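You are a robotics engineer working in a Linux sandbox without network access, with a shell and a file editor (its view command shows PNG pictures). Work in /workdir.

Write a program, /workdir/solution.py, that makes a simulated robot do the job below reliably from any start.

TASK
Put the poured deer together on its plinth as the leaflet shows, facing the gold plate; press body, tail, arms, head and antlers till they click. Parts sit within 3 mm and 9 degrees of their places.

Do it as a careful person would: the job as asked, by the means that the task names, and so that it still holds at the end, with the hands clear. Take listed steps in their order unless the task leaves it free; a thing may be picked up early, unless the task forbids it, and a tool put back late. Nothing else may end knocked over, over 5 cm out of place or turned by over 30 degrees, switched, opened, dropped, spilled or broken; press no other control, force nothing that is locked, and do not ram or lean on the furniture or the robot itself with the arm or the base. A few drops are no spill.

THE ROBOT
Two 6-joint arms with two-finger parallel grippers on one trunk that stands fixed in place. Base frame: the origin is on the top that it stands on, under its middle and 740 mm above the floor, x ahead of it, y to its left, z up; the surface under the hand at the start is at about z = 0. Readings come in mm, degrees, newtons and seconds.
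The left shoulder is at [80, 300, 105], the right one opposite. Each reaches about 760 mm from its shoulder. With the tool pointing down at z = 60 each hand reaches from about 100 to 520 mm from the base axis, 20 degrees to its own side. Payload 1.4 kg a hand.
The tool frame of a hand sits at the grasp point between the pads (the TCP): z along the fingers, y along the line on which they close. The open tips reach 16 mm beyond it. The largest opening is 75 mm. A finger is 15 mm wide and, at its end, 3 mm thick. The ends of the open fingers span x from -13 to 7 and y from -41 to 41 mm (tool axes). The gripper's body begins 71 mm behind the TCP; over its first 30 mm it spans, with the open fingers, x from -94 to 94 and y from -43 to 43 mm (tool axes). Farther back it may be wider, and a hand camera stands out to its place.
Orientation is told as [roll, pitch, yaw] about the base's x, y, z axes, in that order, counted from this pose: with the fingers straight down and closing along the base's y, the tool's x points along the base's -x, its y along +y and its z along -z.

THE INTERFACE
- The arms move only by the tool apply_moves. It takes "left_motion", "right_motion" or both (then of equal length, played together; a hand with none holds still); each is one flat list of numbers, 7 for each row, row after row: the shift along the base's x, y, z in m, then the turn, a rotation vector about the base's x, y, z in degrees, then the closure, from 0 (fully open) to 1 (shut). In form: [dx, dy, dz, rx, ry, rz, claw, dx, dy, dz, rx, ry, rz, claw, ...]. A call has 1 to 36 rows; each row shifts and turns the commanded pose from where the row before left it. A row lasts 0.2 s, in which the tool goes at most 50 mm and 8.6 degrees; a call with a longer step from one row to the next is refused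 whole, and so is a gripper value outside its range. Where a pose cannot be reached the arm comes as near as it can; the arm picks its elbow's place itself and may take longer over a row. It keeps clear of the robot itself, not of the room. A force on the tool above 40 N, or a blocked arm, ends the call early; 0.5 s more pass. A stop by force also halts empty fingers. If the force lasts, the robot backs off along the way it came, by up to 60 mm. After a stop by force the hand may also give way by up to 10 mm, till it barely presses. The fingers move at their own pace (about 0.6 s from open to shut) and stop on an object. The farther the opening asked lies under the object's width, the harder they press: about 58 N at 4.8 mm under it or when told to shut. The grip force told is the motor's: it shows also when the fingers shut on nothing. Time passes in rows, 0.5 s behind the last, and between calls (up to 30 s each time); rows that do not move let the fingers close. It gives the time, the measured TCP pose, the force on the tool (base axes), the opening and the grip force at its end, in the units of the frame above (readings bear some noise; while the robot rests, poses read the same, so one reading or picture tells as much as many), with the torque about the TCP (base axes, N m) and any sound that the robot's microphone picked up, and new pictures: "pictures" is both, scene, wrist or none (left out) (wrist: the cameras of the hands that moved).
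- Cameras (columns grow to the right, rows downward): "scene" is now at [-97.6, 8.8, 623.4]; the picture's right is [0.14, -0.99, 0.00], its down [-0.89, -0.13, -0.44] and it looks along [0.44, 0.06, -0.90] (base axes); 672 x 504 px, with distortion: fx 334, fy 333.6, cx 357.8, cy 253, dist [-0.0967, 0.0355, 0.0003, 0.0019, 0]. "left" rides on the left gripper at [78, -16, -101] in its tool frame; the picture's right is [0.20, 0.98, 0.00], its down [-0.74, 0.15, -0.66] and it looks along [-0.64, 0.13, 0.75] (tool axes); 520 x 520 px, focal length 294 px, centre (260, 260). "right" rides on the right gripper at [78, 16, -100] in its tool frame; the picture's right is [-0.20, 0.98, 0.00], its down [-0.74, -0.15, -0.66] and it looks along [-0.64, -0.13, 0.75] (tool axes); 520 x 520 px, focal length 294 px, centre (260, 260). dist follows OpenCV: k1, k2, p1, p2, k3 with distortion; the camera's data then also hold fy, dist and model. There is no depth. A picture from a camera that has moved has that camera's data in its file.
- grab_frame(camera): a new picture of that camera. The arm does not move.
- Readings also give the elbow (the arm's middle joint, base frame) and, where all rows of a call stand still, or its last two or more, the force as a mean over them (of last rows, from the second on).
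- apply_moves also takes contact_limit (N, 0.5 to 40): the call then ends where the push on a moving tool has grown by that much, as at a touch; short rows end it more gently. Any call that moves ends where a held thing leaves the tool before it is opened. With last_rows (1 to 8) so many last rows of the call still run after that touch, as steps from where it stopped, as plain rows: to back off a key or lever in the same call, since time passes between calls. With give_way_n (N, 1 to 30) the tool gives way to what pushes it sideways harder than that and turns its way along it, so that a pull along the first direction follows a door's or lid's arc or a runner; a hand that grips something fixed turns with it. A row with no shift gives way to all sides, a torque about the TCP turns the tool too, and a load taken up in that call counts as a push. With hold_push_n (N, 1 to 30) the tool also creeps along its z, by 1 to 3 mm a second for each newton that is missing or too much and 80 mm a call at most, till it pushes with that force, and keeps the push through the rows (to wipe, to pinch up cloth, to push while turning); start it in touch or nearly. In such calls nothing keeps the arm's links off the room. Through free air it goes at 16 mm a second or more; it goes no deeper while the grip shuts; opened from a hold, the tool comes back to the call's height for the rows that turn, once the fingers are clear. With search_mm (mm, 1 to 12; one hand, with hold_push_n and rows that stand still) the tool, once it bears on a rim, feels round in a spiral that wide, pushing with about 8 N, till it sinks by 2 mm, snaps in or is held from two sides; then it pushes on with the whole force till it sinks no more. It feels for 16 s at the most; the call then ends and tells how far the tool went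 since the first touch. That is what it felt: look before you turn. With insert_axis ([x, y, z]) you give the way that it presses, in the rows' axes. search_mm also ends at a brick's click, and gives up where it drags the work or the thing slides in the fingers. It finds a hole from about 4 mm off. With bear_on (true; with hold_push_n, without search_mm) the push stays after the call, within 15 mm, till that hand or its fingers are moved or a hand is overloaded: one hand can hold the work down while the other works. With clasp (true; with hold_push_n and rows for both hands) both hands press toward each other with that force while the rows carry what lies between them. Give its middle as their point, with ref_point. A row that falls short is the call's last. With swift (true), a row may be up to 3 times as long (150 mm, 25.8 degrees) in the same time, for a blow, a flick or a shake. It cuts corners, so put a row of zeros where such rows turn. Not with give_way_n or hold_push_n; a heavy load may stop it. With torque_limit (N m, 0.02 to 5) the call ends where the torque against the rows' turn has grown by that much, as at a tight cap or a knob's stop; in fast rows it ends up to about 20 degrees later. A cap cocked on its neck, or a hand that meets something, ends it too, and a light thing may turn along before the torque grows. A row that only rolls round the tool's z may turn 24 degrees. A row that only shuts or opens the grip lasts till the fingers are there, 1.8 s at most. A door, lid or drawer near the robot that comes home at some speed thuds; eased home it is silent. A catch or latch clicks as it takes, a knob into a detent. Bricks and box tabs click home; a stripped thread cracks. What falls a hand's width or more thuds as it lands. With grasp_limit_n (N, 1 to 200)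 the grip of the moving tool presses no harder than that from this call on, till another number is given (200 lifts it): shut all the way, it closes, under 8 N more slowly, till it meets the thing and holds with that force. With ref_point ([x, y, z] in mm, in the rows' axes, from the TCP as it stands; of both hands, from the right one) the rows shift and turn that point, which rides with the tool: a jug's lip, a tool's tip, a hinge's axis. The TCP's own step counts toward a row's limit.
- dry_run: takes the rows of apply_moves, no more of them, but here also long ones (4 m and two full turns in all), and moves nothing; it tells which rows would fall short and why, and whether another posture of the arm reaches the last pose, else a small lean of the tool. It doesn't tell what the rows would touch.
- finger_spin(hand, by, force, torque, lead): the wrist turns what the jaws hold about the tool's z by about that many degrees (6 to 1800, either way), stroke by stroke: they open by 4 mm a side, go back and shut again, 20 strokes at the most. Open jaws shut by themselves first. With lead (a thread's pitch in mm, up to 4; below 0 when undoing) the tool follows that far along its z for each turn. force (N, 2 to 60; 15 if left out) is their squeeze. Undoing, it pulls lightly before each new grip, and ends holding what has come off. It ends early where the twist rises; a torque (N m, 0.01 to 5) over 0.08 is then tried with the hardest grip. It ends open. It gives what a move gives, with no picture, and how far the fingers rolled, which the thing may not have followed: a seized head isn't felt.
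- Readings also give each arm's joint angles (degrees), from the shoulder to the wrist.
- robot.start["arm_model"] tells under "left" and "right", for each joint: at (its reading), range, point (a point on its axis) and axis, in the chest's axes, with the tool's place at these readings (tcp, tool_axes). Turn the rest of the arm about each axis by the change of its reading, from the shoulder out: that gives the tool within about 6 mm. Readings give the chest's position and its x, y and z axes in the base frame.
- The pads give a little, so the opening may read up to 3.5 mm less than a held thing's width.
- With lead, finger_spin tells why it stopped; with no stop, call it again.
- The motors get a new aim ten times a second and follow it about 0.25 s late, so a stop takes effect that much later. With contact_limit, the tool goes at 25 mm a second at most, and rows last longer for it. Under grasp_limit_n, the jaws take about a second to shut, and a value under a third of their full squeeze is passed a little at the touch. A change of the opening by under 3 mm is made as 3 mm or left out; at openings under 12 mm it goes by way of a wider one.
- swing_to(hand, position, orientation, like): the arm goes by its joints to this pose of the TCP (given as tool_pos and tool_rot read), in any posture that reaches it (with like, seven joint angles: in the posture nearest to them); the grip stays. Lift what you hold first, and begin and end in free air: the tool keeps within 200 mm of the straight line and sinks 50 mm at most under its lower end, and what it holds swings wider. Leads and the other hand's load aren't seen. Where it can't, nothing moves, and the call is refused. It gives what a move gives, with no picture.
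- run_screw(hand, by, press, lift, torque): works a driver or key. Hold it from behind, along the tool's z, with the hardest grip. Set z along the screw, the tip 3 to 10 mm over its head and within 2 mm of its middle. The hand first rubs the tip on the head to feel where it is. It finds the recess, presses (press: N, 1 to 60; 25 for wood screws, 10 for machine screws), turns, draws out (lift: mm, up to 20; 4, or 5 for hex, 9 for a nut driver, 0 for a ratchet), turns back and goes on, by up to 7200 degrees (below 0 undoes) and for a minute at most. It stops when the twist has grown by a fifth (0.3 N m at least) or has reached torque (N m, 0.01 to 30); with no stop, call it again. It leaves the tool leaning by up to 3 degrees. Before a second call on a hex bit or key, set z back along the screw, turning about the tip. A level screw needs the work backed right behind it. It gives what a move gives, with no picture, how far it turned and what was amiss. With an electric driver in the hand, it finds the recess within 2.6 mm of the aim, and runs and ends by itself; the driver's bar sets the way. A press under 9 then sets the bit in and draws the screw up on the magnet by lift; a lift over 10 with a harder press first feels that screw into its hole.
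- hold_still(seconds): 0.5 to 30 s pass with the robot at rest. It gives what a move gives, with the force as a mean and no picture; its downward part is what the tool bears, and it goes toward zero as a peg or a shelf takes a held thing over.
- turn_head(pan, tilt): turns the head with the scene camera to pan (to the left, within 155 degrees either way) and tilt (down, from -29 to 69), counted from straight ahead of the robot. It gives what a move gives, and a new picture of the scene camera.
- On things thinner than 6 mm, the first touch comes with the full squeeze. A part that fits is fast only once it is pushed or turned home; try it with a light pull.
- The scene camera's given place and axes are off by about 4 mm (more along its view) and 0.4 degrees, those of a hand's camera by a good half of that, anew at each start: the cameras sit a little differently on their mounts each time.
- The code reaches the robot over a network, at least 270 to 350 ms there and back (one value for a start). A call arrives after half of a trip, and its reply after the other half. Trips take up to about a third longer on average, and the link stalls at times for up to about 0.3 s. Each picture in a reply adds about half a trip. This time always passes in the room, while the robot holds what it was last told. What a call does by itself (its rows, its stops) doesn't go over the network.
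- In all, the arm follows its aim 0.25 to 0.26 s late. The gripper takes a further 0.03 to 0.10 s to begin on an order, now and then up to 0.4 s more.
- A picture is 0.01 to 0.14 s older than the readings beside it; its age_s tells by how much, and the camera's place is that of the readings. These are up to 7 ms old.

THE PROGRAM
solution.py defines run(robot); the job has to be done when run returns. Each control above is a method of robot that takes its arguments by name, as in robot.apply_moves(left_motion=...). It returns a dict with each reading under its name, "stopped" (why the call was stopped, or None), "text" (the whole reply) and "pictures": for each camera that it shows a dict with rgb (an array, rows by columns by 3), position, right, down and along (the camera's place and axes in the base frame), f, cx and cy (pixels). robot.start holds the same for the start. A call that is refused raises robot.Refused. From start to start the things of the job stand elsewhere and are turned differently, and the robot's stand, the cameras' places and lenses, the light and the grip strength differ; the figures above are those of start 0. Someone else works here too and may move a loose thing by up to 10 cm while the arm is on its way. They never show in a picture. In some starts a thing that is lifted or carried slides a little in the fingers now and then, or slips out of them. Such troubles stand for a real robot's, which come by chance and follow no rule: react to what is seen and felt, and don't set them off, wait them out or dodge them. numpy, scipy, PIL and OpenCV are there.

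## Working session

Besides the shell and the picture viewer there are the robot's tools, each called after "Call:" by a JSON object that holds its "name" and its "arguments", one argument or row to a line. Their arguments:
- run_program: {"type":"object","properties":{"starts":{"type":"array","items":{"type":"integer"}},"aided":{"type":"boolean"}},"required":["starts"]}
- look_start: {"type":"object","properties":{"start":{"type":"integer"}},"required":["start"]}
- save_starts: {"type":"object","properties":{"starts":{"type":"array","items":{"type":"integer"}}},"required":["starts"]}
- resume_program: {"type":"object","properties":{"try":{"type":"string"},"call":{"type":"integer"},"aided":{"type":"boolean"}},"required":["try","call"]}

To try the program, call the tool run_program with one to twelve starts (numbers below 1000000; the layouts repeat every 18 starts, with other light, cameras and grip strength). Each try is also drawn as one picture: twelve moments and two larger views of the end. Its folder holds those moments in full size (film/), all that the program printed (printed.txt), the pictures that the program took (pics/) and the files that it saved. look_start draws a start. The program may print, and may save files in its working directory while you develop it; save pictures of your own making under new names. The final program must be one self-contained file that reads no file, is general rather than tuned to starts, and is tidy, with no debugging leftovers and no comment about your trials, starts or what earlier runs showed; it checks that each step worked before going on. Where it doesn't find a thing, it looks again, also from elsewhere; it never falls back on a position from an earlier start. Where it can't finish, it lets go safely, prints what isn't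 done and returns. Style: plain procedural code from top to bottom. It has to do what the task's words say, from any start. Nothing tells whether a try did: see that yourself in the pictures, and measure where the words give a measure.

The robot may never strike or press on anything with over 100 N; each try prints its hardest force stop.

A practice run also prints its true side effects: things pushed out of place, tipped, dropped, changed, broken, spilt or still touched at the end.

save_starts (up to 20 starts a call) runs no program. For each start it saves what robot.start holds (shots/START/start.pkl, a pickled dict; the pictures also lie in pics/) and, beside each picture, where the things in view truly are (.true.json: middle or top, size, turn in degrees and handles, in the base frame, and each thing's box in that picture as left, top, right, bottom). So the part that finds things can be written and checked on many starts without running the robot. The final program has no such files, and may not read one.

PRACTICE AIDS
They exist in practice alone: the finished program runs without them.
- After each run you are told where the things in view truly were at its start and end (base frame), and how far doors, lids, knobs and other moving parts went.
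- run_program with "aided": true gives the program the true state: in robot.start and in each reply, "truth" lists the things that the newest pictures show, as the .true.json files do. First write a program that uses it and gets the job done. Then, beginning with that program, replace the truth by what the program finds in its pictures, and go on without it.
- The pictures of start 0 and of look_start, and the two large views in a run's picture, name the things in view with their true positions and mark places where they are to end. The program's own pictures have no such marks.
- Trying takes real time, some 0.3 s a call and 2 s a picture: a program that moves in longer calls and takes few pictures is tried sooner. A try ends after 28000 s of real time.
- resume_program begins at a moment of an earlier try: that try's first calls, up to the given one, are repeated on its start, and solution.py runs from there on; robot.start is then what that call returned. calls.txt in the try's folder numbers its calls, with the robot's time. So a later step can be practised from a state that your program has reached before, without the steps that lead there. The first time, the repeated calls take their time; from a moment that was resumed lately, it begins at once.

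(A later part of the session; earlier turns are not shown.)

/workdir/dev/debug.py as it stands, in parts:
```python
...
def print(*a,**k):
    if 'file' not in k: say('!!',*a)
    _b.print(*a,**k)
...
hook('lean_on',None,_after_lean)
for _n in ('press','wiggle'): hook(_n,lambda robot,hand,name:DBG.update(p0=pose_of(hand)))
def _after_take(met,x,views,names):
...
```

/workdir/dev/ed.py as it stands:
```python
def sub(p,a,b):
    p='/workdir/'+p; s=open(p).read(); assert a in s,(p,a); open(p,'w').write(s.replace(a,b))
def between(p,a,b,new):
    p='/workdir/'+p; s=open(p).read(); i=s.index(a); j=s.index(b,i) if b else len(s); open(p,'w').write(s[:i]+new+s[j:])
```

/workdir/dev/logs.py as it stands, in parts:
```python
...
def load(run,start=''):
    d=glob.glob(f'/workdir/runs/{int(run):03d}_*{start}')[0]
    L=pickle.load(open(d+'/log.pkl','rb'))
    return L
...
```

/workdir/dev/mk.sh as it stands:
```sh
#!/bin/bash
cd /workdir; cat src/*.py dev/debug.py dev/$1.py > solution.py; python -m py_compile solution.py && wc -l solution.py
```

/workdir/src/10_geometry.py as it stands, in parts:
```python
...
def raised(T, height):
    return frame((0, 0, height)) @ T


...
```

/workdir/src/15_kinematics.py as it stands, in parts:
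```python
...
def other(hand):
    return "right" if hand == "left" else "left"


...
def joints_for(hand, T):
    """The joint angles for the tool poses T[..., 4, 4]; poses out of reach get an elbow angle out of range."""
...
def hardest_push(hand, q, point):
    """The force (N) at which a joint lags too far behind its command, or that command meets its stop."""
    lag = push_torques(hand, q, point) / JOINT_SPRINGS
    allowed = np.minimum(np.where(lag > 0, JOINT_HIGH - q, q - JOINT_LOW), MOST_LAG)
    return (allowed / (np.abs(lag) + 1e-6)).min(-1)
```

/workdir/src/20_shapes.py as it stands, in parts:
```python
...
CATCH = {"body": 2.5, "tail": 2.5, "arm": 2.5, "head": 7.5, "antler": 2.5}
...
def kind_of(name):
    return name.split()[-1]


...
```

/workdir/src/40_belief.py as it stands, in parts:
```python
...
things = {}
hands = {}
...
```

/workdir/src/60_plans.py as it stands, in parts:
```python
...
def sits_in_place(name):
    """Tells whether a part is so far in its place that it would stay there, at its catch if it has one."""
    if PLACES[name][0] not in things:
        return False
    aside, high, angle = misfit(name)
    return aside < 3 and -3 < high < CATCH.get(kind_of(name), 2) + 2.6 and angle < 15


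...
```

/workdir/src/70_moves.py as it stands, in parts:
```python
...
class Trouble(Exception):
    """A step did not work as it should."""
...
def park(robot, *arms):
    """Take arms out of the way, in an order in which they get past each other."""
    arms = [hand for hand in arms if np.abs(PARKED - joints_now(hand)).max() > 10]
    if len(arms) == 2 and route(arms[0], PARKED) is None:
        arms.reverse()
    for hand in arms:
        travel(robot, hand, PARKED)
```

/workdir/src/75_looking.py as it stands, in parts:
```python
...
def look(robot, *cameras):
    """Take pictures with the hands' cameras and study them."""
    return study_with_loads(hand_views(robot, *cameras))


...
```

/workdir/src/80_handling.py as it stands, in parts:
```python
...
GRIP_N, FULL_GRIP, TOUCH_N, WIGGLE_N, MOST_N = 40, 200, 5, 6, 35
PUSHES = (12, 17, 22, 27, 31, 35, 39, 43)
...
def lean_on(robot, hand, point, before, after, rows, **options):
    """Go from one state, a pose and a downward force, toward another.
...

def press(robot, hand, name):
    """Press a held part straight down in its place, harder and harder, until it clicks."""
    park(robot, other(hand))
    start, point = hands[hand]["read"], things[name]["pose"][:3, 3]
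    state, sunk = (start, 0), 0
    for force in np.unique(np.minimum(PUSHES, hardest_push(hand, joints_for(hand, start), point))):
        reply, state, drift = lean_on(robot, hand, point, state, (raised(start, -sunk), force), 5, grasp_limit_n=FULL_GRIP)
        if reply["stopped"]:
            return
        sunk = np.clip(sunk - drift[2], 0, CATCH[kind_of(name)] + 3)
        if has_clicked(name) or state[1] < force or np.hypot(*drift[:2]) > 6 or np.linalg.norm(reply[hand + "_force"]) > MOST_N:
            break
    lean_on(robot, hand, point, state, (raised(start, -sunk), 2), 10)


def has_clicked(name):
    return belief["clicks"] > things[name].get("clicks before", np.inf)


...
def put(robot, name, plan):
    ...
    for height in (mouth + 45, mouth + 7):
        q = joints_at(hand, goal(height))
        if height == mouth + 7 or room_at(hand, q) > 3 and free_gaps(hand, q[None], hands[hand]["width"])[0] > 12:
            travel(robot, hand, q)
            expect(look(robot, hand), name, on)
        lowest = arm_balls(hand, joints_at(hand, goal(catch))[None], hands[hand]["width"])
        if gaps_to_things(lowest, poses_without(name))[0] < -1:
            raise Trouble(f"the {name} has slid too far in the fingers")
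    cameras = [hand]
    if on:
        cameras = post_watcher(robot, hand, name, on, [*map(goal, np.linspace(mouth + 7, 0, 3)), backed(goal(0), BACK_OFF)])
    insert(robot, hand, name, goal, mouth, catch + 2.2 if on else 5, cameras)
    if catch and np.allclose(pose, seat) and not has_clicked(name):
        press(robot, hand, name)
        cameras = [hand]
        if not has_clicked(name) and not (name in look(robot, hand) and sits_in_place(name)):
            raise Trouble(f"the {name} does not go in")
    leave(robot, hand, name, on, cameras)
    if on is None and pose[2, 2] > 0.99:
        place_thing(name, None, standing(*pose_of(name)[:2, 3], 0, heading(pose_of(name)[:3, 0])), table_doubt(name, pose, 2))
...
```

```bash
cd /workdir; python - <<'E'
import pickle,numpy as np
np.set_printoptions(precision=1,suppress=True,linewidth=200)
M=pickle.load(open('runs/045_start261/moves.pkl','rb'))
for c,k,kw,r in M:
    if 486<=c<=498 and k=='apply_moves':
        m=np.array(kw['right_motion']).reshape(-1,7)
        print(c,len(m),'sum',m[:,:3].sum(0)*1000,m[:,3:6].sum(0),'pos',r['right_tool_pos'],r['right_tool_rot'],'F',r['right_force'],'q',r['right_joint angles'],r['stopped'])
        if c in(492,493,494): print('   ',[l for l in r['text'].split('\n') if not l.startswith(('left_','right_','time','chest','head'))])
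E
```

```text
486 1 sum [0. 0. 0.] [0. 0. 0.] pos [464.6, -109.6, 119.1] [3.3, -17.7, 20.5] F [-2.8, -0.4, -0.5] q [24.0, 33.6, 0.0, 61.9, 66.7, 87.8, 3.3] None
487 5 sum [-16.7 -10.5 -39.9] [-4.3  7.4  0. ] pos [464.3, -109.6, 116.6] [2.7, -17.4, 20.5] F [1.2, -0.2, 12.5] q [24.3, 33.6, 0.0, 62.4, 66.4, 88.4, 3.6] None
488 5 sum [ -8.1  -4.9 -16.2] [-1.8  3.1  0. ] pos [463.6, -110.3, 115.1] [2.5, -17.1, 20.7] F [-1.1, -0.7, 15.8] q [24.3, 33.9, 0.0, 62.3, 66.6, 88.5, 3.4] None
489 5 sum [ -8.7  -5.2 -15.3] [-1.8  3.1  0.1] pos [463.3, -111.4, 113.8] [2.3, -17.2, 20.8] F [-0.1, 0.3, 20.3] q [24.3, 33.4, 0.0, 63.3, 66.0, 88.8, 3.4] None
490 5 sum [ -9.3  -5.4 -14.3] [-1.8  3.1  0.1] pos [461.8, -111.6, 111.5] [2.3, -16.8, 20.9] F [-0.2, -0.3, 25.5] q [24.3, 33.3, 0.0, 64.0, 65.8, 88.7, 3.3] None
491 5 sum [ -8.1  -4.6 -11.9] [-1.4  2.5  0.1] pos [461.5, -112.2, 106.8] [2.2, -15.9, 20.9] F [-0.8, -1.0, 27.8] q [24.3, 34.2, 0.0, 63.5, 66.3, 88.8, 3.3] None
492 5 sum [ -8.5  -4.8 -11.5] [-1.4  2.5  0.1] pos [460.3, -111.0, 105.6] [2.2, -16.3, 21.0] F [-2.2, -0.2, 31.5] q [24.5, 33.6, 0.0, 64.8, 65.3, 88.8, 3.3] None
    ["right joints allow a turn about the tool's z of: [120.0, -120.0]"]
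493 5 sum [-8.2 -4.7 -9.3] [-1.4  2.5  0.1] pos [464.7, -109.5, 117.0] [2.5, -18.4, 21.1] F [-0.1, -0.1, 6.4] q [24.4, 32.6, 0.0, 64.1, 64.8, 88.5, 3.1] None
    ["right joints allow a turn about the tool's z of: [120.0, -120.0]"]
494 5 sum [-6.3 -3.8 -3.5] [-1.4  2.5  0.1] pos [464.4, -110.0, 116.6] [2.4, -17.6, 21.1] F [0.8, 0.8, 6.5] q [24.3, 33.4, 0.0, 62.7, 66.1, 88.6, 3.1] None
    ["right joints allow a turn about the tool's z of: [120.0, -120.0]"]
495 10 sum [ 71.4  42.1 115. ] [ 14.6 -25.3  -0.6] pos [517.5, -79.8, 205.5] [6.8, -39.1, 18.2] F [-2.1, -0.9, -1.8] q [24.3, 29.7, 0.0, 54.5, 56.3, 87.0, 4.7] None
496 1 sum [0. 0. 0.] [0. 0. 0.] pos [516.9, -79.0, 206.0] [6.8, -39.2, 18.3] F [0.3, 0.3, 0.3] q [24.4, 29.7, 0.0, 54.5, 56.2, 87.1, 4.7] None
497 1 sum [0. 0. 0.] [0. 0. 0.] pos [516.9, -78.9, 206.8] [7.1, -39.2, 18.1] F [-1.2, -0.8, 0.2] q [24.4, 29.7, 0.0, 54.4, 56.3, 86.9, 4.9] None
498 4 sum [-15.4  -8.2  21.7] [-0.  0.  0.] pos [502.7, -84.2, 226.1] [7.0, -39.1, 18.3] F [-1.9, -1.0, -1.3] q [24.5, 27.5, 0.0, 52.8, 60.1, 86.9, 4.8] None
```

```bash
cd /workdir; grep -n "def hardest_push" -A14 src/*.py; grep -n "def push_torques" -A10 src/*.py; ls runs/*/moves.pkl | wc -l; grep -h "lean" runs/03[6-9]_*/out.txt runs/045*/out.txt | awk '{print $3}' | sort -n | uniq -c
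```

```text
src/15_kinematics.py:104:def hardest_push(hand, q, point):
src/15_kinematics.py-105-    """The force (N) at which a joint lags too far behind its command, or that command meets its stop."""
src/15_kinematics.py-106-    lag = push_torques(hand, q, point) / JOINT_SPRINGS
src/15_kinematics.py-107-    allowed = np.minimum(np.where(lag > 0, JOINT_HIGH - q, q - JOINT_LOW), MOST_LAG)
src/15_kinematics.py-108-    return (allowed / (np.abs(lag) + 1e-6)).min(-1)
src/15_kinematics.py:97:def push_torques(hand, q, point):
src/15_kinematics.py-98-    """The joints' torques (N m) for each newton with which the tool presses straight down at a point of its frame."""
src/15_kinematics.py-99-    rows = np.stack([tool_at(hand, q + step)[..., 2, :] for step in np.vstack([np.zeros(6), 0.01 * np.eye(6)])])
src/15_kinematics.py-100-    heights = (rows[..., :3] * point).sum(-1) + rows[..., 3]
src/15_kinematics.py-101-    return np.moveaxis(heights[0] - heights[1:], 0, -1) / np.radians(0.01) / 1000
src/15_kinematics.py-102-
src/15_kinematics.py-103-
src/15_kinematics.py-104-def hardest_push(hand, q, point):
src/15_kinematics.py-105-    """The force (N) at which a joint lags too far behind its command, or that command meets its stop."""
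src/15_kinematics.py-106-    lag = push_torques(hand, q, point) / JOINT_SPRINGS
src/15_kinematics.py-107-    allowed = np.minimum(np.where(lag > 0, JOINT_HIGH - q, q - JOINT_LOW), MOST_LAG)
133
    112 0
      5 the
    390 2
    565 6
    393 12
    387 17
      1 19
    285 22
      1 25
      4 26
    137 27
      1 30
     30 31
      6 35
      2 39
      1 43
```

```bash
cd /workdir; cat > dev/t50.py <<'E'
import pickle,numpy as np,glob,re
from scipy.spatial.transform import Rotation as R
np.set_printoptions(precision=1,suppress=True,linewidth=200)
rows=[]
for d in sorted(glob.glob('runs/*/moves.pkl')):
    M=pickle.load(open(d,'rb'))
    lag=None
    for i,(c,k,kw,r) in enumerate(M):
        if k!='apply_moves': continue
        h='left' if 'left_motion' in kw else 'right'
        if kw.get('grasp_limit_n')==200:
            if lag is None:
                j=i-1
                while M[j][1]!='apply_moves': j-=1
                p0=np.array(M[j][3][h+'_tool_pos']); q0=np.array(M[j][3][h+'_joint angles']); lag=np.zeros(3); rot=np.zeros(3); before=(0,0); Fb=0
            m=np.array(kw[h+'_motion']).reshape(-1,7)
            lag=lag+m[:,:3].sum(0)*1000; rot=rot+m[:,3:6].sum(0)
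            now=lag-(np.array(r[h+'_tool_pos'])-p0)
            F=r[h+'_force'][2]
            rows.append((before[0],before[1],before[2] if len(before)>2 else np.zeros(3),Fb,F,d.split('/')[1],c,r['stopped']))
            before=(np.linalg.norm(now),np.linalg.norm(rot),now); Fb=F
        else: lag=None
rows.sort(key=lambda x:-x[0])
for x in rows[:22]: print('lag before %.0f rot %.1f'%x[:2],x[2],'F %.1f -> %.1f'%x[3:5],*x[5:])
print('drops')
for x in rows:
    if x[4]<x[3]-8: print('lag before %.0f rot %.1f'%x[:2],x[2],'F %.1f -> %.1f'%x[3:5],*x[5:])
E
python dev/t50.py | cut -c1-200 | head -60
```

```text
lag before 157 rot 35.1 [ -10.6  -96.  -123.7] F 24.7 -> 2.1 031_start115 246 stopped in row 5 (right hand): the arm was blocked; the commanded pose is now the measured one
lag before 140 rot 27.8 [ -67.8  -40.1 -116.4] F 6.4 -> 6.5 045_start261 494 None
lag before 139 rot 30.5 [  -0.3  -59.4 -125.4] F 22.9 -> 1.5 026_start7 536 stopped in row 5 (right hand): the arm was blocked; the commanded pose is now the measured one
lag before 137 rot 32.9 [-97.7  40.1 -87.1] F 30.1 -> 33.8 030_start104 318 None
lag before 136 rot 31.2 [ -32.7  -63.  -116.2] F 22.0 -> 23.3 030_start106 790 None
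lag before 136 rot 33.7 [ -24.8  -76.6 -109. ] F 25.8 -> 26.7 034_start128 936 None
lag before 135 rot 32.8 [-32.9  96.7 -88.4] F 25.7 -> 27.8 029_start6 639 None
lag before 133 rot 28.6 [  -6.5  -74.5 -109.9] F 21.7 -> 24.7 031_start115 245 None
lag before 130 rot 25.3 [ -33.5  -64.1 -107.7] F 16.2 -> 1.3 045_start265 207 stopped in row 5 (right hand): the arm was blocked; the commanded pose is now the measured one
lag before 130 rot 30.9 [-54.3 -62.8 -99.5] F 24.8 -> 0.1 030_start106 575 stopped in row 5 (right hand): the arm was blocked; the commanded pose is now the measured one
lag before 130 rot 25.2 [ -24.4  -60.6 -111.8] F 16.9 -> 2.0 028_start13 550 stopped in row 5 (right hand): the arm was blocked; the commanded pose is now the measured one
lag before 129 rot 26.7 [  -9.1  -30.8 -125.4] F 17.8 -> -1.3 033_start125 717 stopped in row 5 (right hand): the arm was blocked; the commanded pose is now the measured one
lag before 128 rot 25.6 [ -33.3  -65.1 -105.3] F 17.4 -> 1.7 031_start121 208 stopped in row 5 (right hand): the arm was blocked; the commanded pose is now the measured one
lag before 128 rot 25.1 [ -18.6  -46.5 -117.4] F 15.9 -> 0.0 036_start197 296 stopped in row 5 (right hand): the arm was blocked; the commanded pose is now the measured one
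lag before 125 rot 28.1 [ -21.1  -69.5 -101.2] F 24.0 -> 25.5 034_start128 521 None
lag before 123 rot 27.9 [-36.3  63.9 -98.5] F 29.1 -> 0.8 030_start105 637 stopped in row 5 (left hand): the arm was blocked; the commanded pose is now the measured one
lag before 122 rot 28.0 [-38.8 -60.5 -98.6] F 25.9 -> 3.0 030_start104 576 stopped in row 5 (right hand): the arm was blocked; the commanded pose is now the measured one
lag before 121 rot 31.9 [-57.  -85.2 -64.3] F 31.6 -> 37.0 029_start6 378 None
lag before 119 rot 28.4 [-49.3 -50.9 -96.1] F 22.5 -> 24.8 030_start104 641 None
lag before 119 rot 29.7 [-81.7 -38.8 -77.8] F 26.1 -> 28.9 038_start225 379 None
lag before 119 rot 26.6 [-29.7 -61.4 -97.1] F 20.3 -> 25.8 028_start16 1122 None
lag before 118 rot 28.6 [-82.4  34.7 -77.7] F 26.2 -> 30.1 030_start104 317 None
drops
lag before 157 rot 35.1 [ -10.6  -96.  -123.7] F 24.7 -> 2.1 031_start115 246 stopped in row 5 (right hand): the arm was blocked; the commanded pose is now the measured one
lag before 139 rot 30.5 [  -0.3  -59.4 -125.4] F 22.9 -> 1.5 026_start7 536 stopped in row 5 (right hand): the arm was blocked; the commanded pose is now the measured one
lag before 130 rot 25.3 [ -33.5  -64.1 -107.7] F 16.2 -> 1.3 045_start265 207 stopped in row 5 (right hand): the arm was blocked; the commanded pose is now the measured one
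lag before 130 rot 30.9 [-54.3 -62.8 -99.5] F 24.8 -> 0.1 030_start106 575 stopped in row 5 (right hand): the arm was blocked; the commanded pose is now the measured one
lag before 130 rot 25.2 [ -24.4  -60.6 -111.8] F 16.9 -> 2.0 028_start13 550 stopped in row 5 (right hand): the arm was blocked; the commanded pose is now the measured one
lag before 129 rot 26.7 [  -9.1  -30.8 -125.4] F 17.8 -> -1.3 033_start125 717 stopped in row 5 (right hand): the arm was blocked; the commanded pose is now the measured one
lag before 128 rot 25.6 [ -33.3  -65.1 -105.3] F 17.4 -> 1.7 031_start121 208 stopped in row 5 (right hand): the arm was blocked; the commanded pose is now the measured one
lag before 128 rot 25.1 [ -18.6  -46.5 -117.4] F 15.9 -> 0.0 036_start197 296 stopped in row 5 (right hand): the arm was blocked; the commanded pose is now the measured one
lag before 123 rot 27.9 [-36.3  63.9 -98.5] F 29.1 -> 0.8 030_start105 637 stopped in row 5 (left hand): the arm was blocked; the commanded pose is now the measured one
lag before 122 rot 28.0 [-38.8 -60.5 -98.6] F 25.9 -> 3.0 030_start104 576 stopped in row 5 (right hand): the arm was blocked; the commanded pose is now the measured one
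lag before 116 rot 25.0 [-55.2 -33.9 -95.7] F 31.5 -> 6.4 045_start261 493 None
lag before 109 rot 25.6 [-42.9 -63.1 -78.4] F 20.9 -> 0.1 022_start4 276 None
lag before 105 rot 24.8 [ -0.3  66.4 -81.8] F 33.1 -> 2.1 029_start6 507 stopped in row 5 (left hand): the force on the tool passed its limit at 40 N (the readings are from after the stop); the comman
lag before 95 rot 26.0 [-55.8 -42.6 -63.8] F 34.7 -> 7.2 029_start6 540 stopped in row 5 (right hand): the force on the tool passed its limit at 40 N (the readings are from after the stop); the comman
lag before 81 rot 21.6 [  5.1  56.  -57.6] F 25.5 -> 2.8 037_start210 410 stopped in row 5 (left hand): the force on the tool passed its limit at 40 N (the readings are from after the stop); the comma
lag before 78 rot 18.2 [-17.1 -44.4 -61.5] F 16.3 -> 1.8 022_start5 366 None
lag before 55 rot 13.8 [-32.5   1.5 -44.7] F 24.8 -> 1.9 022_start5 140 None
lag before 45 rot 9.9 [ -6.2 -24.5 -37.2] F 11.7 -> 2.5 022_start4 172 None
lag before 40 rot 10.7 [-18.6  21.1 -29.1] F 15.8 -> 1.5 022_start5 438 None
lag before 40 rot 9.3 [-21.2   3.7 -33.9] F 15.8 -> 0.2 022_start4 223 None
lag before 37 rot 10.1 [-29.    8.7 -21.7] F 20.1 -> 0.7 022_start7 262 None
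lag before 37 rot 8.1 [-13.4  13.6 -31.7] F 20.5 -> 1.4 022_start4 139 None
lag before 33 rot 8.2 [ -0.3  21.5 -25.7] F 16.3 -> 1.3 022_start7 152 None
lag before 24 rot 1.7 [  6.1   1.1 -23.2] F 20.6 -> 1.6 022_start7 120 None
lag before 24 rot 3.0 [  3.5 -10.  -21.3] F 17.3 -> 0.3 022_start7 212 None
```

```bash
cd /workdir; for f in $(grep -l "lean 35" runs/03[6-9]_*/out.txt runs/045*/out.txt); do echo $f; grep -B4 -A4 "lean 35" $f | grep -E "lean|heard|!!" | cut -c1-150; done; grep -h "lean" runs/03[6-9]_*/out.txt runs/045*/out.txt | grep drift | python3 -c "
import sys,re,numpy as np
D=[]
for l in sys.stdin:
    m=re.search(r'lean (\d+).*drift \[(.*?)\]',l); D.append([int(m[1])]+[float(x) for x in m[2].split()])
D=np.array(D)
for f in (2,12,17,22,27,31):
    z=np.sort(D[D[:,0]==f][:,3]); print(f,z[:4],z[-6:])
"
```

```text
runs/036_start182/out.txt
[333]   lean 22 F [-1.9, 0.6, 21.0] w 16.6 drift [ 2.   0.3 -0.1] moved [ 2.5  0.6 -2.2  0.5 -0.2  0.2]
[334]   lean 27 F [-1.2, 0.0, 26.1] w 16.6 drift [ 2.2  0.3 -0.1] moved [ 2.8  0.8 -2.6  0.5 -0.2  0.2]
[335]   lean 31 F [-1.1, 1.0, 30.7] w 16.6 drift [ 0.8  0.2 -2.2] moved [ 1.6  0.7 -5.1  0.7  0.2  0. ]
[336]   ~ heard: snap
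[336]   lean 35 F [-1.9, 0.5, 33.7] w 16.6 drift [ 0.6  1.  -1.3] moved [ 1.5  1.6 -6.6  0.6  0.3  0.2]
[337]   lean 2 F [0.9, 0.6, 7.8] w 16.7 drift [0.8 0.3 3. ] moved [ 0.8  0.4 -1.6 -0.  -0.2  0.1]
runs/037_start220/out.txt
[337]   lean 22 F [-0.8, -0.8, 20.4] w 16.7 drift [-1.9  1.4 -1. ] moved [-2.8  0.8 -3.5  0.6  0.7  0.5]
[338]   lean 27 F [0.1, -1.3, 24.0] w 16.7 drift [-2.1  3.  -4.2] moved [-3.2  2.2 -8.   1.   1.2  0.7]
[339]   lean 31 F [-2.0, 0.6, 28.8] w 16.7 drift [-2.9  2.2 -1.6] moved [-4.2  1.3 -8.7  1.   1.1  0.6]
[340]   ~ heard: snap
[340]   lean 35 F [0.3, -2.5, 33.1] w 16.7 drift [-2.1  2.7 -2.1] moved [-3.7  1.7 -9.4  1.1  1.2  0.8]
[341]   lean 2 F [-1.3, -0.1, 3.6] w 17.0 drift [0.1 0.3 4. ] moved [-0.2  0.2 -1.5  0.2 -0.5  0.3]
runs/038_start224/out.txt
[311]   lean 17 F [0.5, 0.4, 16.3] w 18.0 drift [-0.7  0.2 -0.2] moved [-0.1  0.3 -3.2  0.2 -0.1  0. ]
[312]   lean 22 F [-0.4, -0.2, 20.9] w 18.0 drift [-1.1 -0.7 -0.7] moved [-0.3 -0.5 -4.2  0.4 -0.  -0.1]
[313]   lean 27 F [-0.4, -0.6, 24.8] w 18.0 drift [-1.4  0.7 -1. ] moved [-0.3  0.8 -5.4  0.7  0.3  0.1]
[314]   lean 31 F [1.1, -0.7, 28.3] w 18.0 drift [-2.4  0.7 -4.1] moved [-1.   0.8 -9.8  0.9  0.8 -0. ]
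[315]   lean 35 F [1.8, -2.8, 32.4] w 18.0 drift [-2.7  0.7 -2.9] moved [ -1.1   0.9 -10.5   0.9   0.8  -0. ]
[316]   lean 39 F [0.7, -1.4, 37.2] w 18.0 drift [-2.7  0.6 -3.5] moved [ -1.    0.8 -11.3   0.9   0.7  -0. ]
[317]   lean 2 F [0.3, -1.0, 3.7] w 18.0 drift [-0.3 -0.9  4.6] moved [-0.4 -0.9 -1.1  0.1 -0.7  0. ]
runs/045_start1049/out.txt
[322]   lean 22 F [0.4, -0.5, 20.1] w 17.3 drift [-3.   0.7 -2.1] moved [-1.7  1.1 -4.8  0.5  0.7 -0.2]
[323]   lean 27 F [-1.0, 0.3, 25.5] w 17.3 drift [-4.5  2.  -2.9] moved [-2.9  2.6 -7.5  0.9  1.2  0.1]
[324]   lean 31 F [1.2, -0.8, 30.0] w 17.3 drift [-5.4  1.4 -2.8] moved [-3.5  2.2 -7.9  1.   1.4 -0. ]
[325]   ~ heard: snap
[325]   lean 35 F [-0.4, -0.8, 34.5] w 17.3 drift [-5.8  1.3 -3.5] moved [-3.8  2.3 -8.6  0.9  1.4  0.3]
[326]   lean 2 F [-0.5, 0.3, 4.9] w 17.3 drift [-0.1  0.2  3.7] moved [-0.1 -0.2 -2.1 -0.3 -0.2  0.3]
runs/045_start261/out.txt
[488]   lean 17 F [-1.1, -0.7, 15.8] w 18.6 drift [ 0.2  0.4 -0.8] moved [-1.  -0.7 -3.9 -0.9  0.3 -0. ]
[489]   lean 22 F [-0.1, 0.3, 20.3] w 18.6 drift [ 0.4 -0.3 -0.6] moved [-1.3 -1.8 -5.2 -1.1  0.1  0. ]
[490]   lean 27 F [-0.2, -0.3, 25.5] w 18.6 drift [-0.8 -0.2 -1.6] moved [-2.7 -2.  -7.5 -1.2  0.5  0.1]
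[491]   lean 31 F [-0.8, -1.0, 27.8] w 18.6 drift [-1.  -0.6 -4.1] moved [ -3.   -2.6 -12.1  -1.6   1.3   0.1]
[492]   lean 35 F [-2.2, -0.2, 31.5] w 18.6 drift [-1.8  1.  -3. ] moved [ -4.2  -1.4 -13.4  -1.5   0.9   0.2]
[493]   lean 39 F [-0.1, -0.1, 6.4] w 18.6 drift [3.4 3.1 8.9] moved [ 0.1  0.1 -2.1 -0.5 -0.9  0.4]
[494]   lean 43 F [0.8, 0.8, 6.5] w 18.6 drift [3.2 2.8 3.6] moved [-0.2 -0.4 -2.4 -0.8 -0.2  0.3]
[495]   lean 2 F [-2.1, -0.9, -1.8] w 18.6 drift [58.  32.5 87.1] moved [ 52.4  29.9  84.7   9.8 -19.   -0.4]
runs/045_start262/out.txt
[542]   lean 22 F [-0.1, -0.3, 22.9] w 16.4 drift [-0.5 -0.  -0.2] moved [ 0.5  0.3 -2.2  0.4 -0.   0.5]
[543]   lean 27 F [-0.2, 0.2, 26.2] w 16.4 drift [-1.7  1.3 -1.5] moved [-0.3  1.6 -4.1  0.9  0.5  0.8]
[544]   lean 31 F [-1.6, -1.0, 29.1] w 16.4 drift [-1.4  1.2 -2.8] moved [ 0.3  1.5 -7.3  1.2  0.6  0.9]
[545]   ~ heard: snap
[545]   lean 35 F [-2.1, -0.9, 32.2] w 16.4 drift [-2.3  1.2 -0.8] moved [-0.5  1.7 -8.4  1.   0.4  0.9]
[546]   lean 2 F [-0.3, -1.0, 7.0] w 16.4 drift [ 0.1 -0.2  4.1] moved [ 0.1  0.1 -1.4 -0.5 -0.3  0.9]
2 [-2.4 -2.4 -2.1 -1.8] [ 4.4  4.4  4.5  4.6  4.6 87.1]
12 [-4.6 -4.5 -4.1 -3.8] [1.4 1.5 1.5 1.7 1.7 2. ]
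17 [-3.4 -3.4 -3.1 -2.9] [1.7 1.7 1.8 1.9 2.  2.2]
22 [-6.6 -5.6 -5.3 -4.9] [ 0.8  0.9  1.   1.4  9.2 11.4]
27 [-8.1 -7.6 -7.4 -7.2] [-1.  -0.6 -0.6 -0.5 -0.3 -0.1]
31 [-7.2 -5.9 -4.6 -4.5] [-1.5 -1.3 -0.8 -0.7 -0.4  5.9]
```

```bash
cd /workdir; awk -F'[][]' '$2>=290 && $2<=350' runs/038_start224/out.txt | cut -c1-200 | grep -v "look"; grep -n "def plan_press" -A32 src/60_plans.py; grep -n "def sits_in_place" -B12 -A8 src/*.py | head -60
```

```text
[291] down [-0.3 -0.9  2.8 -0.7 -0.1 -0.4] F [0.0, -0.5, 0.5]
[295] left green arm on body [-0.2 -0.6  2.2  1.3 -2.5 -1.2]
[295] plan green arm left to PRESS 4.8 pad [6. 0. 8.] tilt 7  0s
[309] grip green arm [ 0.2  0.1 -1.6  0.2  0.4  0.3] 19.9 18.4
[310]   lean 12 F [-0.6, -0.1, 10.5] w 18.0 drift [-0.3  0.4 -2. ] moved [ 0.2  0.4 -2.6  0.3  0.3  0.1]
[311]   lean 17 F [0.5, 0.4, 16.3] w 18.0 drift [-0.7  0.2 -0.2] moved [-0.1  0.3 -3.2  0.2 -0.1  0. ]
[312]   lean 22 F [-0.4, -0.2, 20.9] w 18.0 drift [-1.1 -0.7 -0.7] moved [-0.3 -0.5 -4.2  0.4 -0.  -0.1]
[313]   lean 27 F [-0.4, -0.6, 24.8] w 18.0 drift [-1.4  0.7 -1. ] moved [-0.3  0.8 -5.4  0.7  0.3  0.1]
[314]   lean 31 F [1.1, -0.7, 28.3] w 18.0 drift [-2.4  0.7 -4.1] moved [-1.   0.8 -9.8  0.9  0.8 -0. ]
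[315]   lean 35 F [1.8, -2.8, 32.4] w 18.0 drift [-2.7  0.7 -2.9] moved [ -1.1   0.9 -10.5   0.9   0.8  -0. ]
[316]   lean 39 F [0.7, -1.4, 37.2] w 18.0 drift [-2.7  0.6 -3.5] moved [ -1.    0.8 -11.3   0.9   0.7  -0. ]
[317]   lean 2 F [0.3, -1.0, 3.7] w 18.0 drift [-0.3 -0.9  4.6] moved [-0.4 -0.9 -1.1  0.1 -0.7  0. ]
[321] left green arm on body [-0.6 -0.3  1.9  0.2 -0.5 -1.6]
[321] !! green arm: the green arm does not click
[331] plan green arm left to PRESS 10.9 pad [ 6. -0.  8.] tilt 8  0s
[339] grip green arm [ 0.   0.  -0.8 -0.1 -0.4 -0.2] 20.0 18.4
[340]   lean 12 F [0.2, 1.0, 8.9] w 18.0 drift [-0.6  0.  -2.3] moved [-0.1  0.2 -3.1 -0.   0.3  0.1]
[341]   lean 17 F [0.1, -0.5, 17.0] w 18.0 drift [-0.5  0.2 -0.5] moved [ 0.1  0.4 -3.9  0.1  0.2 -0.1]
[342]   lean 22 F [1.5, -0.9, 20.8] w 18.0 drift [-0.6  0.1 -0.6] moved [ 0.2  0.3 -4.7  0.2  0.3  0. ]
[343]   ~ heard: snap
[343]   lean 27 F [-1.7, -0.7, 24.6] w 18.0 drift [-2.   0.8 -2.2] moved [-0.9  1.1 -7.2  0.3  0.8 -0.2]
[344]   lean 2 F [-0.4, 0.0, 4.7] w 18.0 drift [-0.4 -0.3  3.1] moved [-0.3 -0.2 -2.5 -0.2 -0.  -0.2]
[348] left green arm on body [-0.3 -0.3  0.3  0.5 -0.2  0.6]
[349] plan collar left to body 3.2 pad [ 1.  1. 10.] tilt 14 14 2s
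187:def plan_press(name, shunned):
188-    """The best hand and grasp for pressing home a part that stands in its place."""
189-    grasps, widths, dislike = grasps_of(name)
190-    costs = np.array([stance_costs(hand, name, [pose_of(name)], grasps, widths, -misfit(name)[1])[0] + dislike
191-                      + 2 * pressing_costs(hand, name, grasps) + shunning_costs(hand, grasps, shunned) for hand in HANDS])
192-    side, number = np.unravel_index(costs.argmin(), costs.shape)
193-    if np.isfinite(costs.min()):
194-        return {"hand": HANDS[side], "grasp": grasps[number], "width": widths[number], "cost": costs.min()}
195-    return None
196-
197-
198-@lru_cache(maxsize=2)
199-def passing_table(name, giver):
200-    """What passing a part costs, by the taker's grasp and the giver's, as far as worked out. The last grasp is the held one."""
201-    return np.full((len(grasps_of(name)[0]) + 1,) * 2, np.nan, np.float32)
202-
203-
204-def fill_passing_table(name, giver, grasps, widths, giving, taking):
205-    table = passing_table(name, giver)
206-    giving = giving[np.isnan(table[np.ix_(taking, giving)]).any(0)]
207-    for some in (giving[i:i + 200] for i in range(0, len(giving), 200)):
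208-        cells = np.ix_(taking, some)
209-        table[cells] = np.fmax(table[cells], passing_costs(giver, grasps, widths, some, taking).T)
210-
211-
212-def move_costs(ends, stays, tolls, passes, dislike):
213-    """For each hand, move and grasp: what it costs to bring the part home by way of that move.
214-
215-    The moves are, in this order: to the ends of the way, to the stops on it, and into each grasp of the other hand.
216-    Also gives what the rest costs for a hand that takes a grasp.
217-    """
218-    costs = ends
219-    for _ in range(5):
src/60_plans.py-167-    turns = [np.linalg.norm((grasps - plan["grasp"])[:, :3, :3], axis=(1, 2)) for plan in shunned if plan["hand"] == hand and "width" in plan]
src/60_plans.py-168-    return sum(4.0 * np.exp(-(turned_by / 0.7) ** 2) for turned_by in turns)
src/60_plans.py-169-
src/60_plans.py-170-
src/60_plans.py-171-def misfit(name, pose=None):
src/60_plans.py-172-    """How far a part is from its place: mm aside, mm too high, and degrees."""
src/60_plans.py-173-    pose = pose_of(name) if pose is None else pose
src/60_plans.py-174-    step = difference(pose, pose_of(PLACES[name][0]) @ PLACES[name][1])
src/60_plans.py-175-    angle = angle_between(pose[:3, 2], UP) if kind_of(name) == "leg" else np.linalg.norm(step[3:])
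src/60_plans.py-176-    return np.hypot(*step[:2]), step[2], angle
src/60_plans.py-177-
src/60_plans.py-178-
src/60_plans.py:179:def sits_in_place(name):
src/60_plans.py-180-    """Tells whether a part is so far in its place that it would stay there, at its catch if it has one."""
src/60_plans.py-181-    if PLACES[name][0] not in things:
src/60_plans.py-182-        return False
src/60_plans.py-183-    aside, high, angle = misfit(name)
src/60_plans.py-184-    return aside < 3 and -3 < high < CATCH.get(kind_of(name), 2) + 2.6 and angle < 15
src/60_plans.py-185-
src/60_plans.py-186-
src/60_plans.py-187-def plan_press(name, shunned):
```

```bash
cd /workdir; python - <<'E'
exec(open('/workdir/dev/ed.py').read())
between('src/80_handling.py','def press(robot, hand, name):','def has_clicked(name):','''def push_down(robot, hand, name):
    """Push a held part straight down, harder and harder, until it clicks or the arm gives in."""
    start, point = hands[hand]["read"], things[name]["pose"][:3, 3]
    state, sunk = (start, 0), 0
    for force in np.unique(np.minimum(PUSHES, hardest_push(hand, joints_for(hand, start), point))):
        reply, state, drift = lean_on(robot, hand, point, state, (raised(start, -sunk), force), 5, grasp_limit_n=FULL_GRIP)
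        if reply["stopped"] or drift[2] > 4.5:
            return
        sunk = np.clip(sunk - drift[2], 0, CATCH[kind_of(name)] + 3)
        if has_clicked(name) or state[1] < force or np.hypot(*drift[:2]) > 6 or np.linalg.norm(reply[hand + "_force"]) > MOST_N:
            break
    lean_on(robot, hand, point, state, (raised(start, -sunk), 2), 10)


def press(robot, hand, name):
    """Press a held part in its place. Where it doesn't click, make sure that it is still there before it is let go."""
    park(robot, other(hand))
    push_down(robot, hand, name)
    if not has_clicked(name) and not (name in look(robot, hand) and sits_in_place(name)):
        raise Trouble(f"the {name} does not go in")


''')
sub('src/80_handling.py','''        cameras = [hand]
        if not has_clicked(name) and not (name in look(robot, hand) and sits_in_place(name)):
            raise Trouble(f"the {name} does not go in")
''','''        cameras = [hand]
''')
sub('dev/debug.py',"for _n in ('press','wiggle')","for _n in ('push_down','wiggle')")
E
cat dev/ed.py; grep -n "def push_down" -A32 src/80_handling.py | tail -16; grep -n -E "heard|!!|rack " runs/045_start261/out.txt | cut -c1-160 | head -40
```

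```text
def sub(p,a,b):
    p='/workdir/'+p; s=open(p).read(); assert a in s,(p,a); open(p,'w').write(s.replace(a,b))
def between(p,a,b,new):
    p='/workdir/'+p; s=open(p).read(); i=s.index(a); j=s.index(b,i) if b else len(s); open(p,'w').write(s[:i]+new+s[j:])
205-    push_down(robot, hand, name)
206-    if not has_clicked(name) and not (name in look(robot, hand) and sits_in_place(name)):
207-        raise Trouble(f"the {name} does not go in")
208-
209-
210-def has_clicked(name):
211-    return belief["clicks"] > things[name].get("clicks before", np.inf)
212-
213-
214-def leave(robot, hand, name, on, cameras):
215-    """Let go of a part that has been set down, and see how it stands."""
216-    width = things[name]["width"]
217-    add_doubt(name, HELD_DOUBT)
218-    if on:
219-        add_doubt(bottom_of(on), MOVED_DOUBT / 2)
220-    if has_clicked(name):
28:[36] rack gold antler True [42.  0. 44.] [ 0.1 -0.1 90.1]
30:[40] rack blue antler True [-84.2   0.   44. ] [ 0.5  0.1 89.7]
32:[44] rack tail True [ 0.1 -0.  44. ] [ -0.6   1.1 180. ]
74:[141] !! body: the right arm stopped on its way: stopped in row 4 (right hand): the held thing left the tool; the commanded pose is now the measured one
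78:[150]   ~ heard: thud | stopped in row 12 (right hand): the held thing left the tool; the commanded pose is now the measured one
79:[150] !! body: the body has slipped out of the right hand
101:[188] !! body: the body had to be pushed to where it can be taken hold of
117:[220] !! body: the body had to be pushed to where it can be taken hold of
133:[247] !! body: the fingers missed the body
164:[317]   ~ heard: snap
183:[356]   ~ heard: snap
217:[420]   ~ heard: snap
260:[497]   ~ heard: thud
262:[499] !! green arm: the green arm is not where it should be
279:[573] !! green arm: there is no way to take hold of the green arm
292:[589] !! green arm: there is no way to take hold of the green arm
305:[606] !! green arm: there is no way to take hold of the green arm
310:[656] !! green arm: the green arm is nowhere to be seen
315:[706] !! green arm: the green arm is nowhere to be seen
320:[756] !! green arm: the green arm is nowhere to be seen
325:[806] !! green arm: the green arm is nowhere to be seen
330:[856] !! green arm: the green arm is nowhere to be seen
343:[873] !! green arm: there is no way to take hold of the green arm
344:[873] !! bring: the green arm could not be brought home
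345:[876] !! Not done: green arm, collar, head, gold antler, blue antler.
```

```bash
cd /workdir; grep -n "goan" runs/045_start261/out.txt | cut -c1-150 | head -20; python - <<'E'
import pickle
S=pickle.load(open('runs/045_start261/scenes.pkl','rb'))
print([s[0] for s in S])
E
```

```text
7:[15] look r right:92 orar:83 goan:94 blan:97 rack:91
8:[15] look r right:92 orar:84 goan:94 blan:97 rack:91
9:[15] look r right:93 orar:84 goan:94 blan:97 tail:65 rack:91
10:[15] look r right:93 orar:83 goan:94 blan:97 rack:91
12:[17] look r right:88 plin:92 grar:96 goan:90 coll:100 rack:91
40:[64] look l plin:94 file:90 goan:97
41:[66] look l grar:100 plin:91 file:93 goan:95
42:[72] look lr grar:100 plin:89 file:93 goan:98 blan:89 right:88 rack:94 head:93
43:[80] look lr grar:95 plin:86 file:91 goan:98 blan:90 right:89 rack:92 head:90
44:[87] look lr plin:88 file:90 goan:95 blan:89 right:88 grar:100 rack:92 head:93
48:[93] look lr plin:84 goan:98 file:86 blan:90 right:92 rack:93
49:[96] look lr head:90 orar:100 plin:92 left:84 file:95 right:91 goan:97 blan:98 grar:95 rack:96
60:[118] look lr left:83 plin:93 file:95 sele:94 goan:100 rack:93
64:[124] look lr left:78 file:83 goan:100 plin:93 sele:76 rack:91
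66:[127] look lr left:80 right:75 file:88 plin:95 goan:100 sele:96 rack:93
75:[148] look l left:94 plin:97 grar:94 sele:93 file:87 goan:92
[2, 5, 32, 46, 47, 97, 128, 146, 156, 160, 193, 197, 225, 229, 253, 257, 323, 362, 426, 505, 513, 531, 534, 537, 540, 543, 546, 550, 553, 556, 559, 562, 565, 577, 581, 593, 597, 610, 614, 622, 625, 628, 631, 634, 637, 641, 644, 647, 650, 653, 656, 660, 664, 672, 675, 678, 681, 684, 687, 691, 694, 697, 700, 703, 706, 710, 714, 722, 725, 728, 731, 734, 737, 741, 744, 747, 750, 753, 756, 760, 764, 772, 775, 778, 781, 784, 787, 791, 794, 797, 800, 803, 806, 810, 814, 822, 825, 828, 831, 834, 837, 841, 844, 847, 850, 853, 856, 860, 864]
```

```bash
cd /workdir; python - <<'E'
import pickle,cv2,numpy as np
S=pickle.load(open('runs/045_start261/scenes.pkl','rb'))
ims=[]
for c,s,p in S:
    if c in (128,146,156,197,257,323):
        im=cv2.imdecode(p['rgb'],1)[:,:,::-1].copy()[40:400,120:600]
        cv2.putText(im,str(c),(5,20),0,0.7,(0,255,255),2); ims.append(im)
cv2.imwrite('view/a.png',np.vstack([np.hstack(ims[:3]),np.hstack(ims[3:])]))
E
sed -n 68,82p runs/045_start261/out.txt | cut -c1-180
```

```text
[128] plan body right to plinth 0.8 pad [ 0. -0. 52.] tilt 14 15 0s
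[132] look r right:69 body:98
[134] look r right:82 body:99
[136] look r right:86 body:95
[139] grip body [-0.6  0.3  0.3  0.1  0.1  0.2] 45.6 44.1
[140]   ~ stopped in row 4 (right hand): the held thing left the tool; the commanded pose is now the measured one
[141] !! body: the right arm stopped on its way: stopped in row 4 (right hand): the held thing left the tool; the commanded pose is now the measured one
[148] look l left:94 plin:97 grar:94 sele:93 file:87 goan:92
[149] look r 
[149] held body 0.00 moved [0. 0. 0. 0. 0. 0.]
[150]   ~ heard: thud | stopped in row 12 (right hand): the held thing left the tool; the commanded pose is now the measured one
[150] !! body: the body has slipped out of the right hand
[158] look r coll:100 right:81 plin:98 sele:99 file:94 rack:67
[158] seek body
[160] clue body [ 475.6 -270.9   31. ] scene
```

View /workdir/view/a.png

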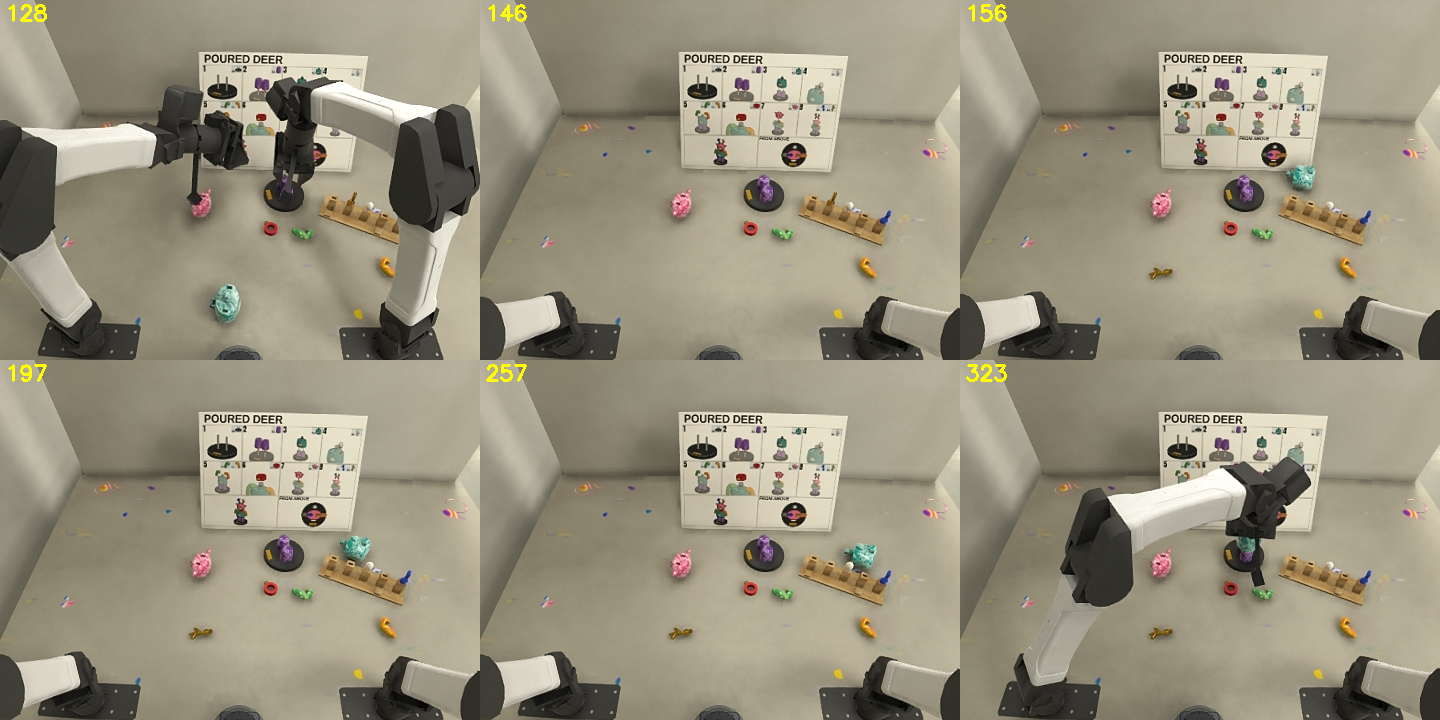

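```bash
cd /workdir; grep -c "held thing left" runs/03[3-9]_*/out.txt runs/045*/out.txt | awk -F: '{s+=$2} END {print s, NR}'; for f in $(grep -l "stopped on its way.*held thing left" runs/03[0-9]_*/out.txt runs/045*/out.txt); do echo "== $f"; grep -A7 "stopped on its way.*held thing left" $f | cut -c1-130 | grep -v "^\[[0-9]*\] look" | head -8; done; python - <<'E'
import pickle,numpy as np
M=pickle.load(open('/workdir/runs/045_start261/moves.pkl','rb'))
for c,k,kw,r in M:
    if 139<=c<=151 and k=='apply_moves':
        print(c,[x for x in kw],r['right_tool_pos'],r['right_tool_rot'],r['right_grip_width'],r['right_grip_force'],r['stopped'])
E
```

```text
39 74
== runs/031_start112/out.txt
[128] !! body: the left arm stopped on its way: stopped in row 25 (left hand): the held thing left the tool; the commanded pose is
[129] !! body: the body has slipped out of the left hand
[140] seek body
[142] clue body [449.7 283.5  31. ] scene
[150]   again body [0.96, 0.94, 0.9] up [-0.0, 0.99, -0.13] moved [ 0.2  0.1  0.2  0.3 -1.1  1.4]
--
[163] !! body: the left arm stopped on its way: stopped in row 4 (left hand): the held thing left the tool; the commanded pose is 
[164] !! body: the body has slipped out of the left hand
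== runs/031_start120/out.txt
[144] !! body: the left arm stopped on its way: stopped in row 8 (left hand): the held thing left the tool; the commanded pose is 
[145] !! body: the body has slipped out of the left hand
[153] seek body
[155] clue body [218.2  54.3  36.5] scene
[161]   again body [0.59, 0.56, 0.49] up [0.03, -0.01, -1.0] moved [ 1.  -2.7 -1.8  6.9  2.9 -2.4]
[161]   again body [0.94, 0.92, 0.9] up [-0.0, 0.0, 1.0] moved [-0.4 -1.  -1.2 -1.9  0.7 -0.7]
[161]   again body [0.57, 0.63, 0.35] up [-0.02, -0.01, -1.0] moved [-1.2  0.1 -0.8 -1.6 -3.7  0.8]
--
== runs/036_start184/out.txt
[127] !! body: the left arm stopped on its way: stopped in row 9 (left hand): the held thing left the tool; the commanded pose is 
[128] !! body: the body has slipped out of the left hand
[135] seek body
[137] clue body [86.4 22.  31. ] scene
[143]   again body [0.87, 0.75, 0.83] up [0.72, -0.69, -0.08] moved [-1.7 -1.2 -0.2 -5.   5.7 -2.4]
[143]   again body [0.35, 0.48, 0.48] up [0.73, 0.67, 0.09] moved [-1.3 -0.1  0.6  0.7  0.4  0.4]
[143]   again body [0.35, 0.35, 0.35] up [-0.26, -0.61, -0.75] moved [0. 0. 0. 0. 0. 0.]
--
== runs/036_start187/out.txt
[256] !! green arm: the left arm stopped on its way: stopped in row 10 (left hand): the held thing left the tool; the commanded po
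[257] !! green arm: the green arm has slipped out of the left hand
[265] seek green arm
[267] clue green arm [126.4 -40.4  10.1] scene
[273]   again green arm [0.91, 0.94, 0.93] up [0.18, 0.96, 0.21] moved [ 0.6 -0.5 -0.4  0.2 -7.7 -0.4]
[273]   again green arm [0.64, 0.78, 0.64] up [0.47, 0.78, 0.41] moved [  1.6  -0.6  -0.4  -8.8 -34.5  -1.5]
[273]   again green arm [0.47, 0.35, 0.35] up [0.65, -0.57, 0.5] moved [-0.2 -0.2  0.1 -3.4  5.9 -0.3]
== runs/036_start200/out.txt
[302] !! green arm: the right arm stopped on its way: stopped in row 21 (right hand): the held thing left the tool; the commanded 
[303] !! green arm: the green arm has slipped out of the right hand
[311] seek green arm
[313] clue green arm [359.  273.8  10.1] scene
[319]   again green arm [0.91, 0.96, 0.91] up [-0.09, -0.99, -0.03] moved [ 1.5  0.9 -2.4 -2.2  3.9 -0.8]
[319]   again green arm [0.92, 0.89, 0.86] up [-0.02, -1.0, 0.02] moved [  1.5   1.3   1.3  11.9 -16.   -1.4]
[319]   again green arm [0.35, 0.35, 0.35] up [0.46, 0.85, 0.28] moved [0. 0. 0. 0. 0. 0.]
== runs/045_start261/out.txt
[141] !! body: the right arm stopped on its way: stopped in row 4 (right hand): the held thing left the tool; the commanded pose i
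[149] held body 0.00 moved [0. 0. 0. 0. 0. 0.]
[150]   ~ heard: thud | stopped in row 12 (right hand): the held thing left the tool; the commanded pose is now the measured one
[150] !! body: the body has slipped out of the right hand
[158] seek body
139 ['right_motion', 'grasp_limit_n'] [135.3, 26.1, 65.3] [-1.5, -17.1, 171.3] 44.1 38.3 None
140 ['right_motion'] [137.0, 25.0, 81.3] [-1.2, -16.9, 171.1] 15.3 4.1 stopped in row 4 (right hand): the held thing left the tool; the commanded pose is now the measured one
141 ['right_motion'] [136.7, 25.4, 81.2] [-1.3, -16.9, 171.1] 14.4 35.7 None
142 ['left_motion'] [136.7, 25.4, 81.2] [-1.3, -16.9, 171.1] 14.4 35.8 None
143 ['right_motion'] [136.7, 25.4, 81.2] [-1.3, -16.9, 171.1] 14.4 36.1 None
144 ['right_motion'] [319.4, -485.8, 481.3] [-91.4, -60.7, 47.6] 14.4 35.4 None
145 ['left_motion'] [319.4, -485.8, 481.4] [-91.4, -60.7, 47.6] 14.4 36.1 None
147 ['left_motion'] [319.2, -485.8, 481.6] [-91.5, -60.7, 47.7] 14.4 35.4 None
148 ['left_motion', 'pictures'] [319.2, -485.8, 481.7] [-91.5, -60.7, 47.7] 14.4 35.9 None
149 ['right_motion', 'pictures'] [319.2, -485.8, 481.7] [-91.5, -60.7, 47.7] 14.1 35.4 None
150 ['right_motion'] [355.5, -245.9, 252.0] [-25.2, -44.2, 37.5] 0.0 0.1 stopped in row 12 (right hand): the held thing left the tool; the commanded pose is now the measured one
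151 ['left_motion'] [355.6, -246.1, 252.0] [-25.3, -44.2, 37.5] 0.0 0.0 None
```

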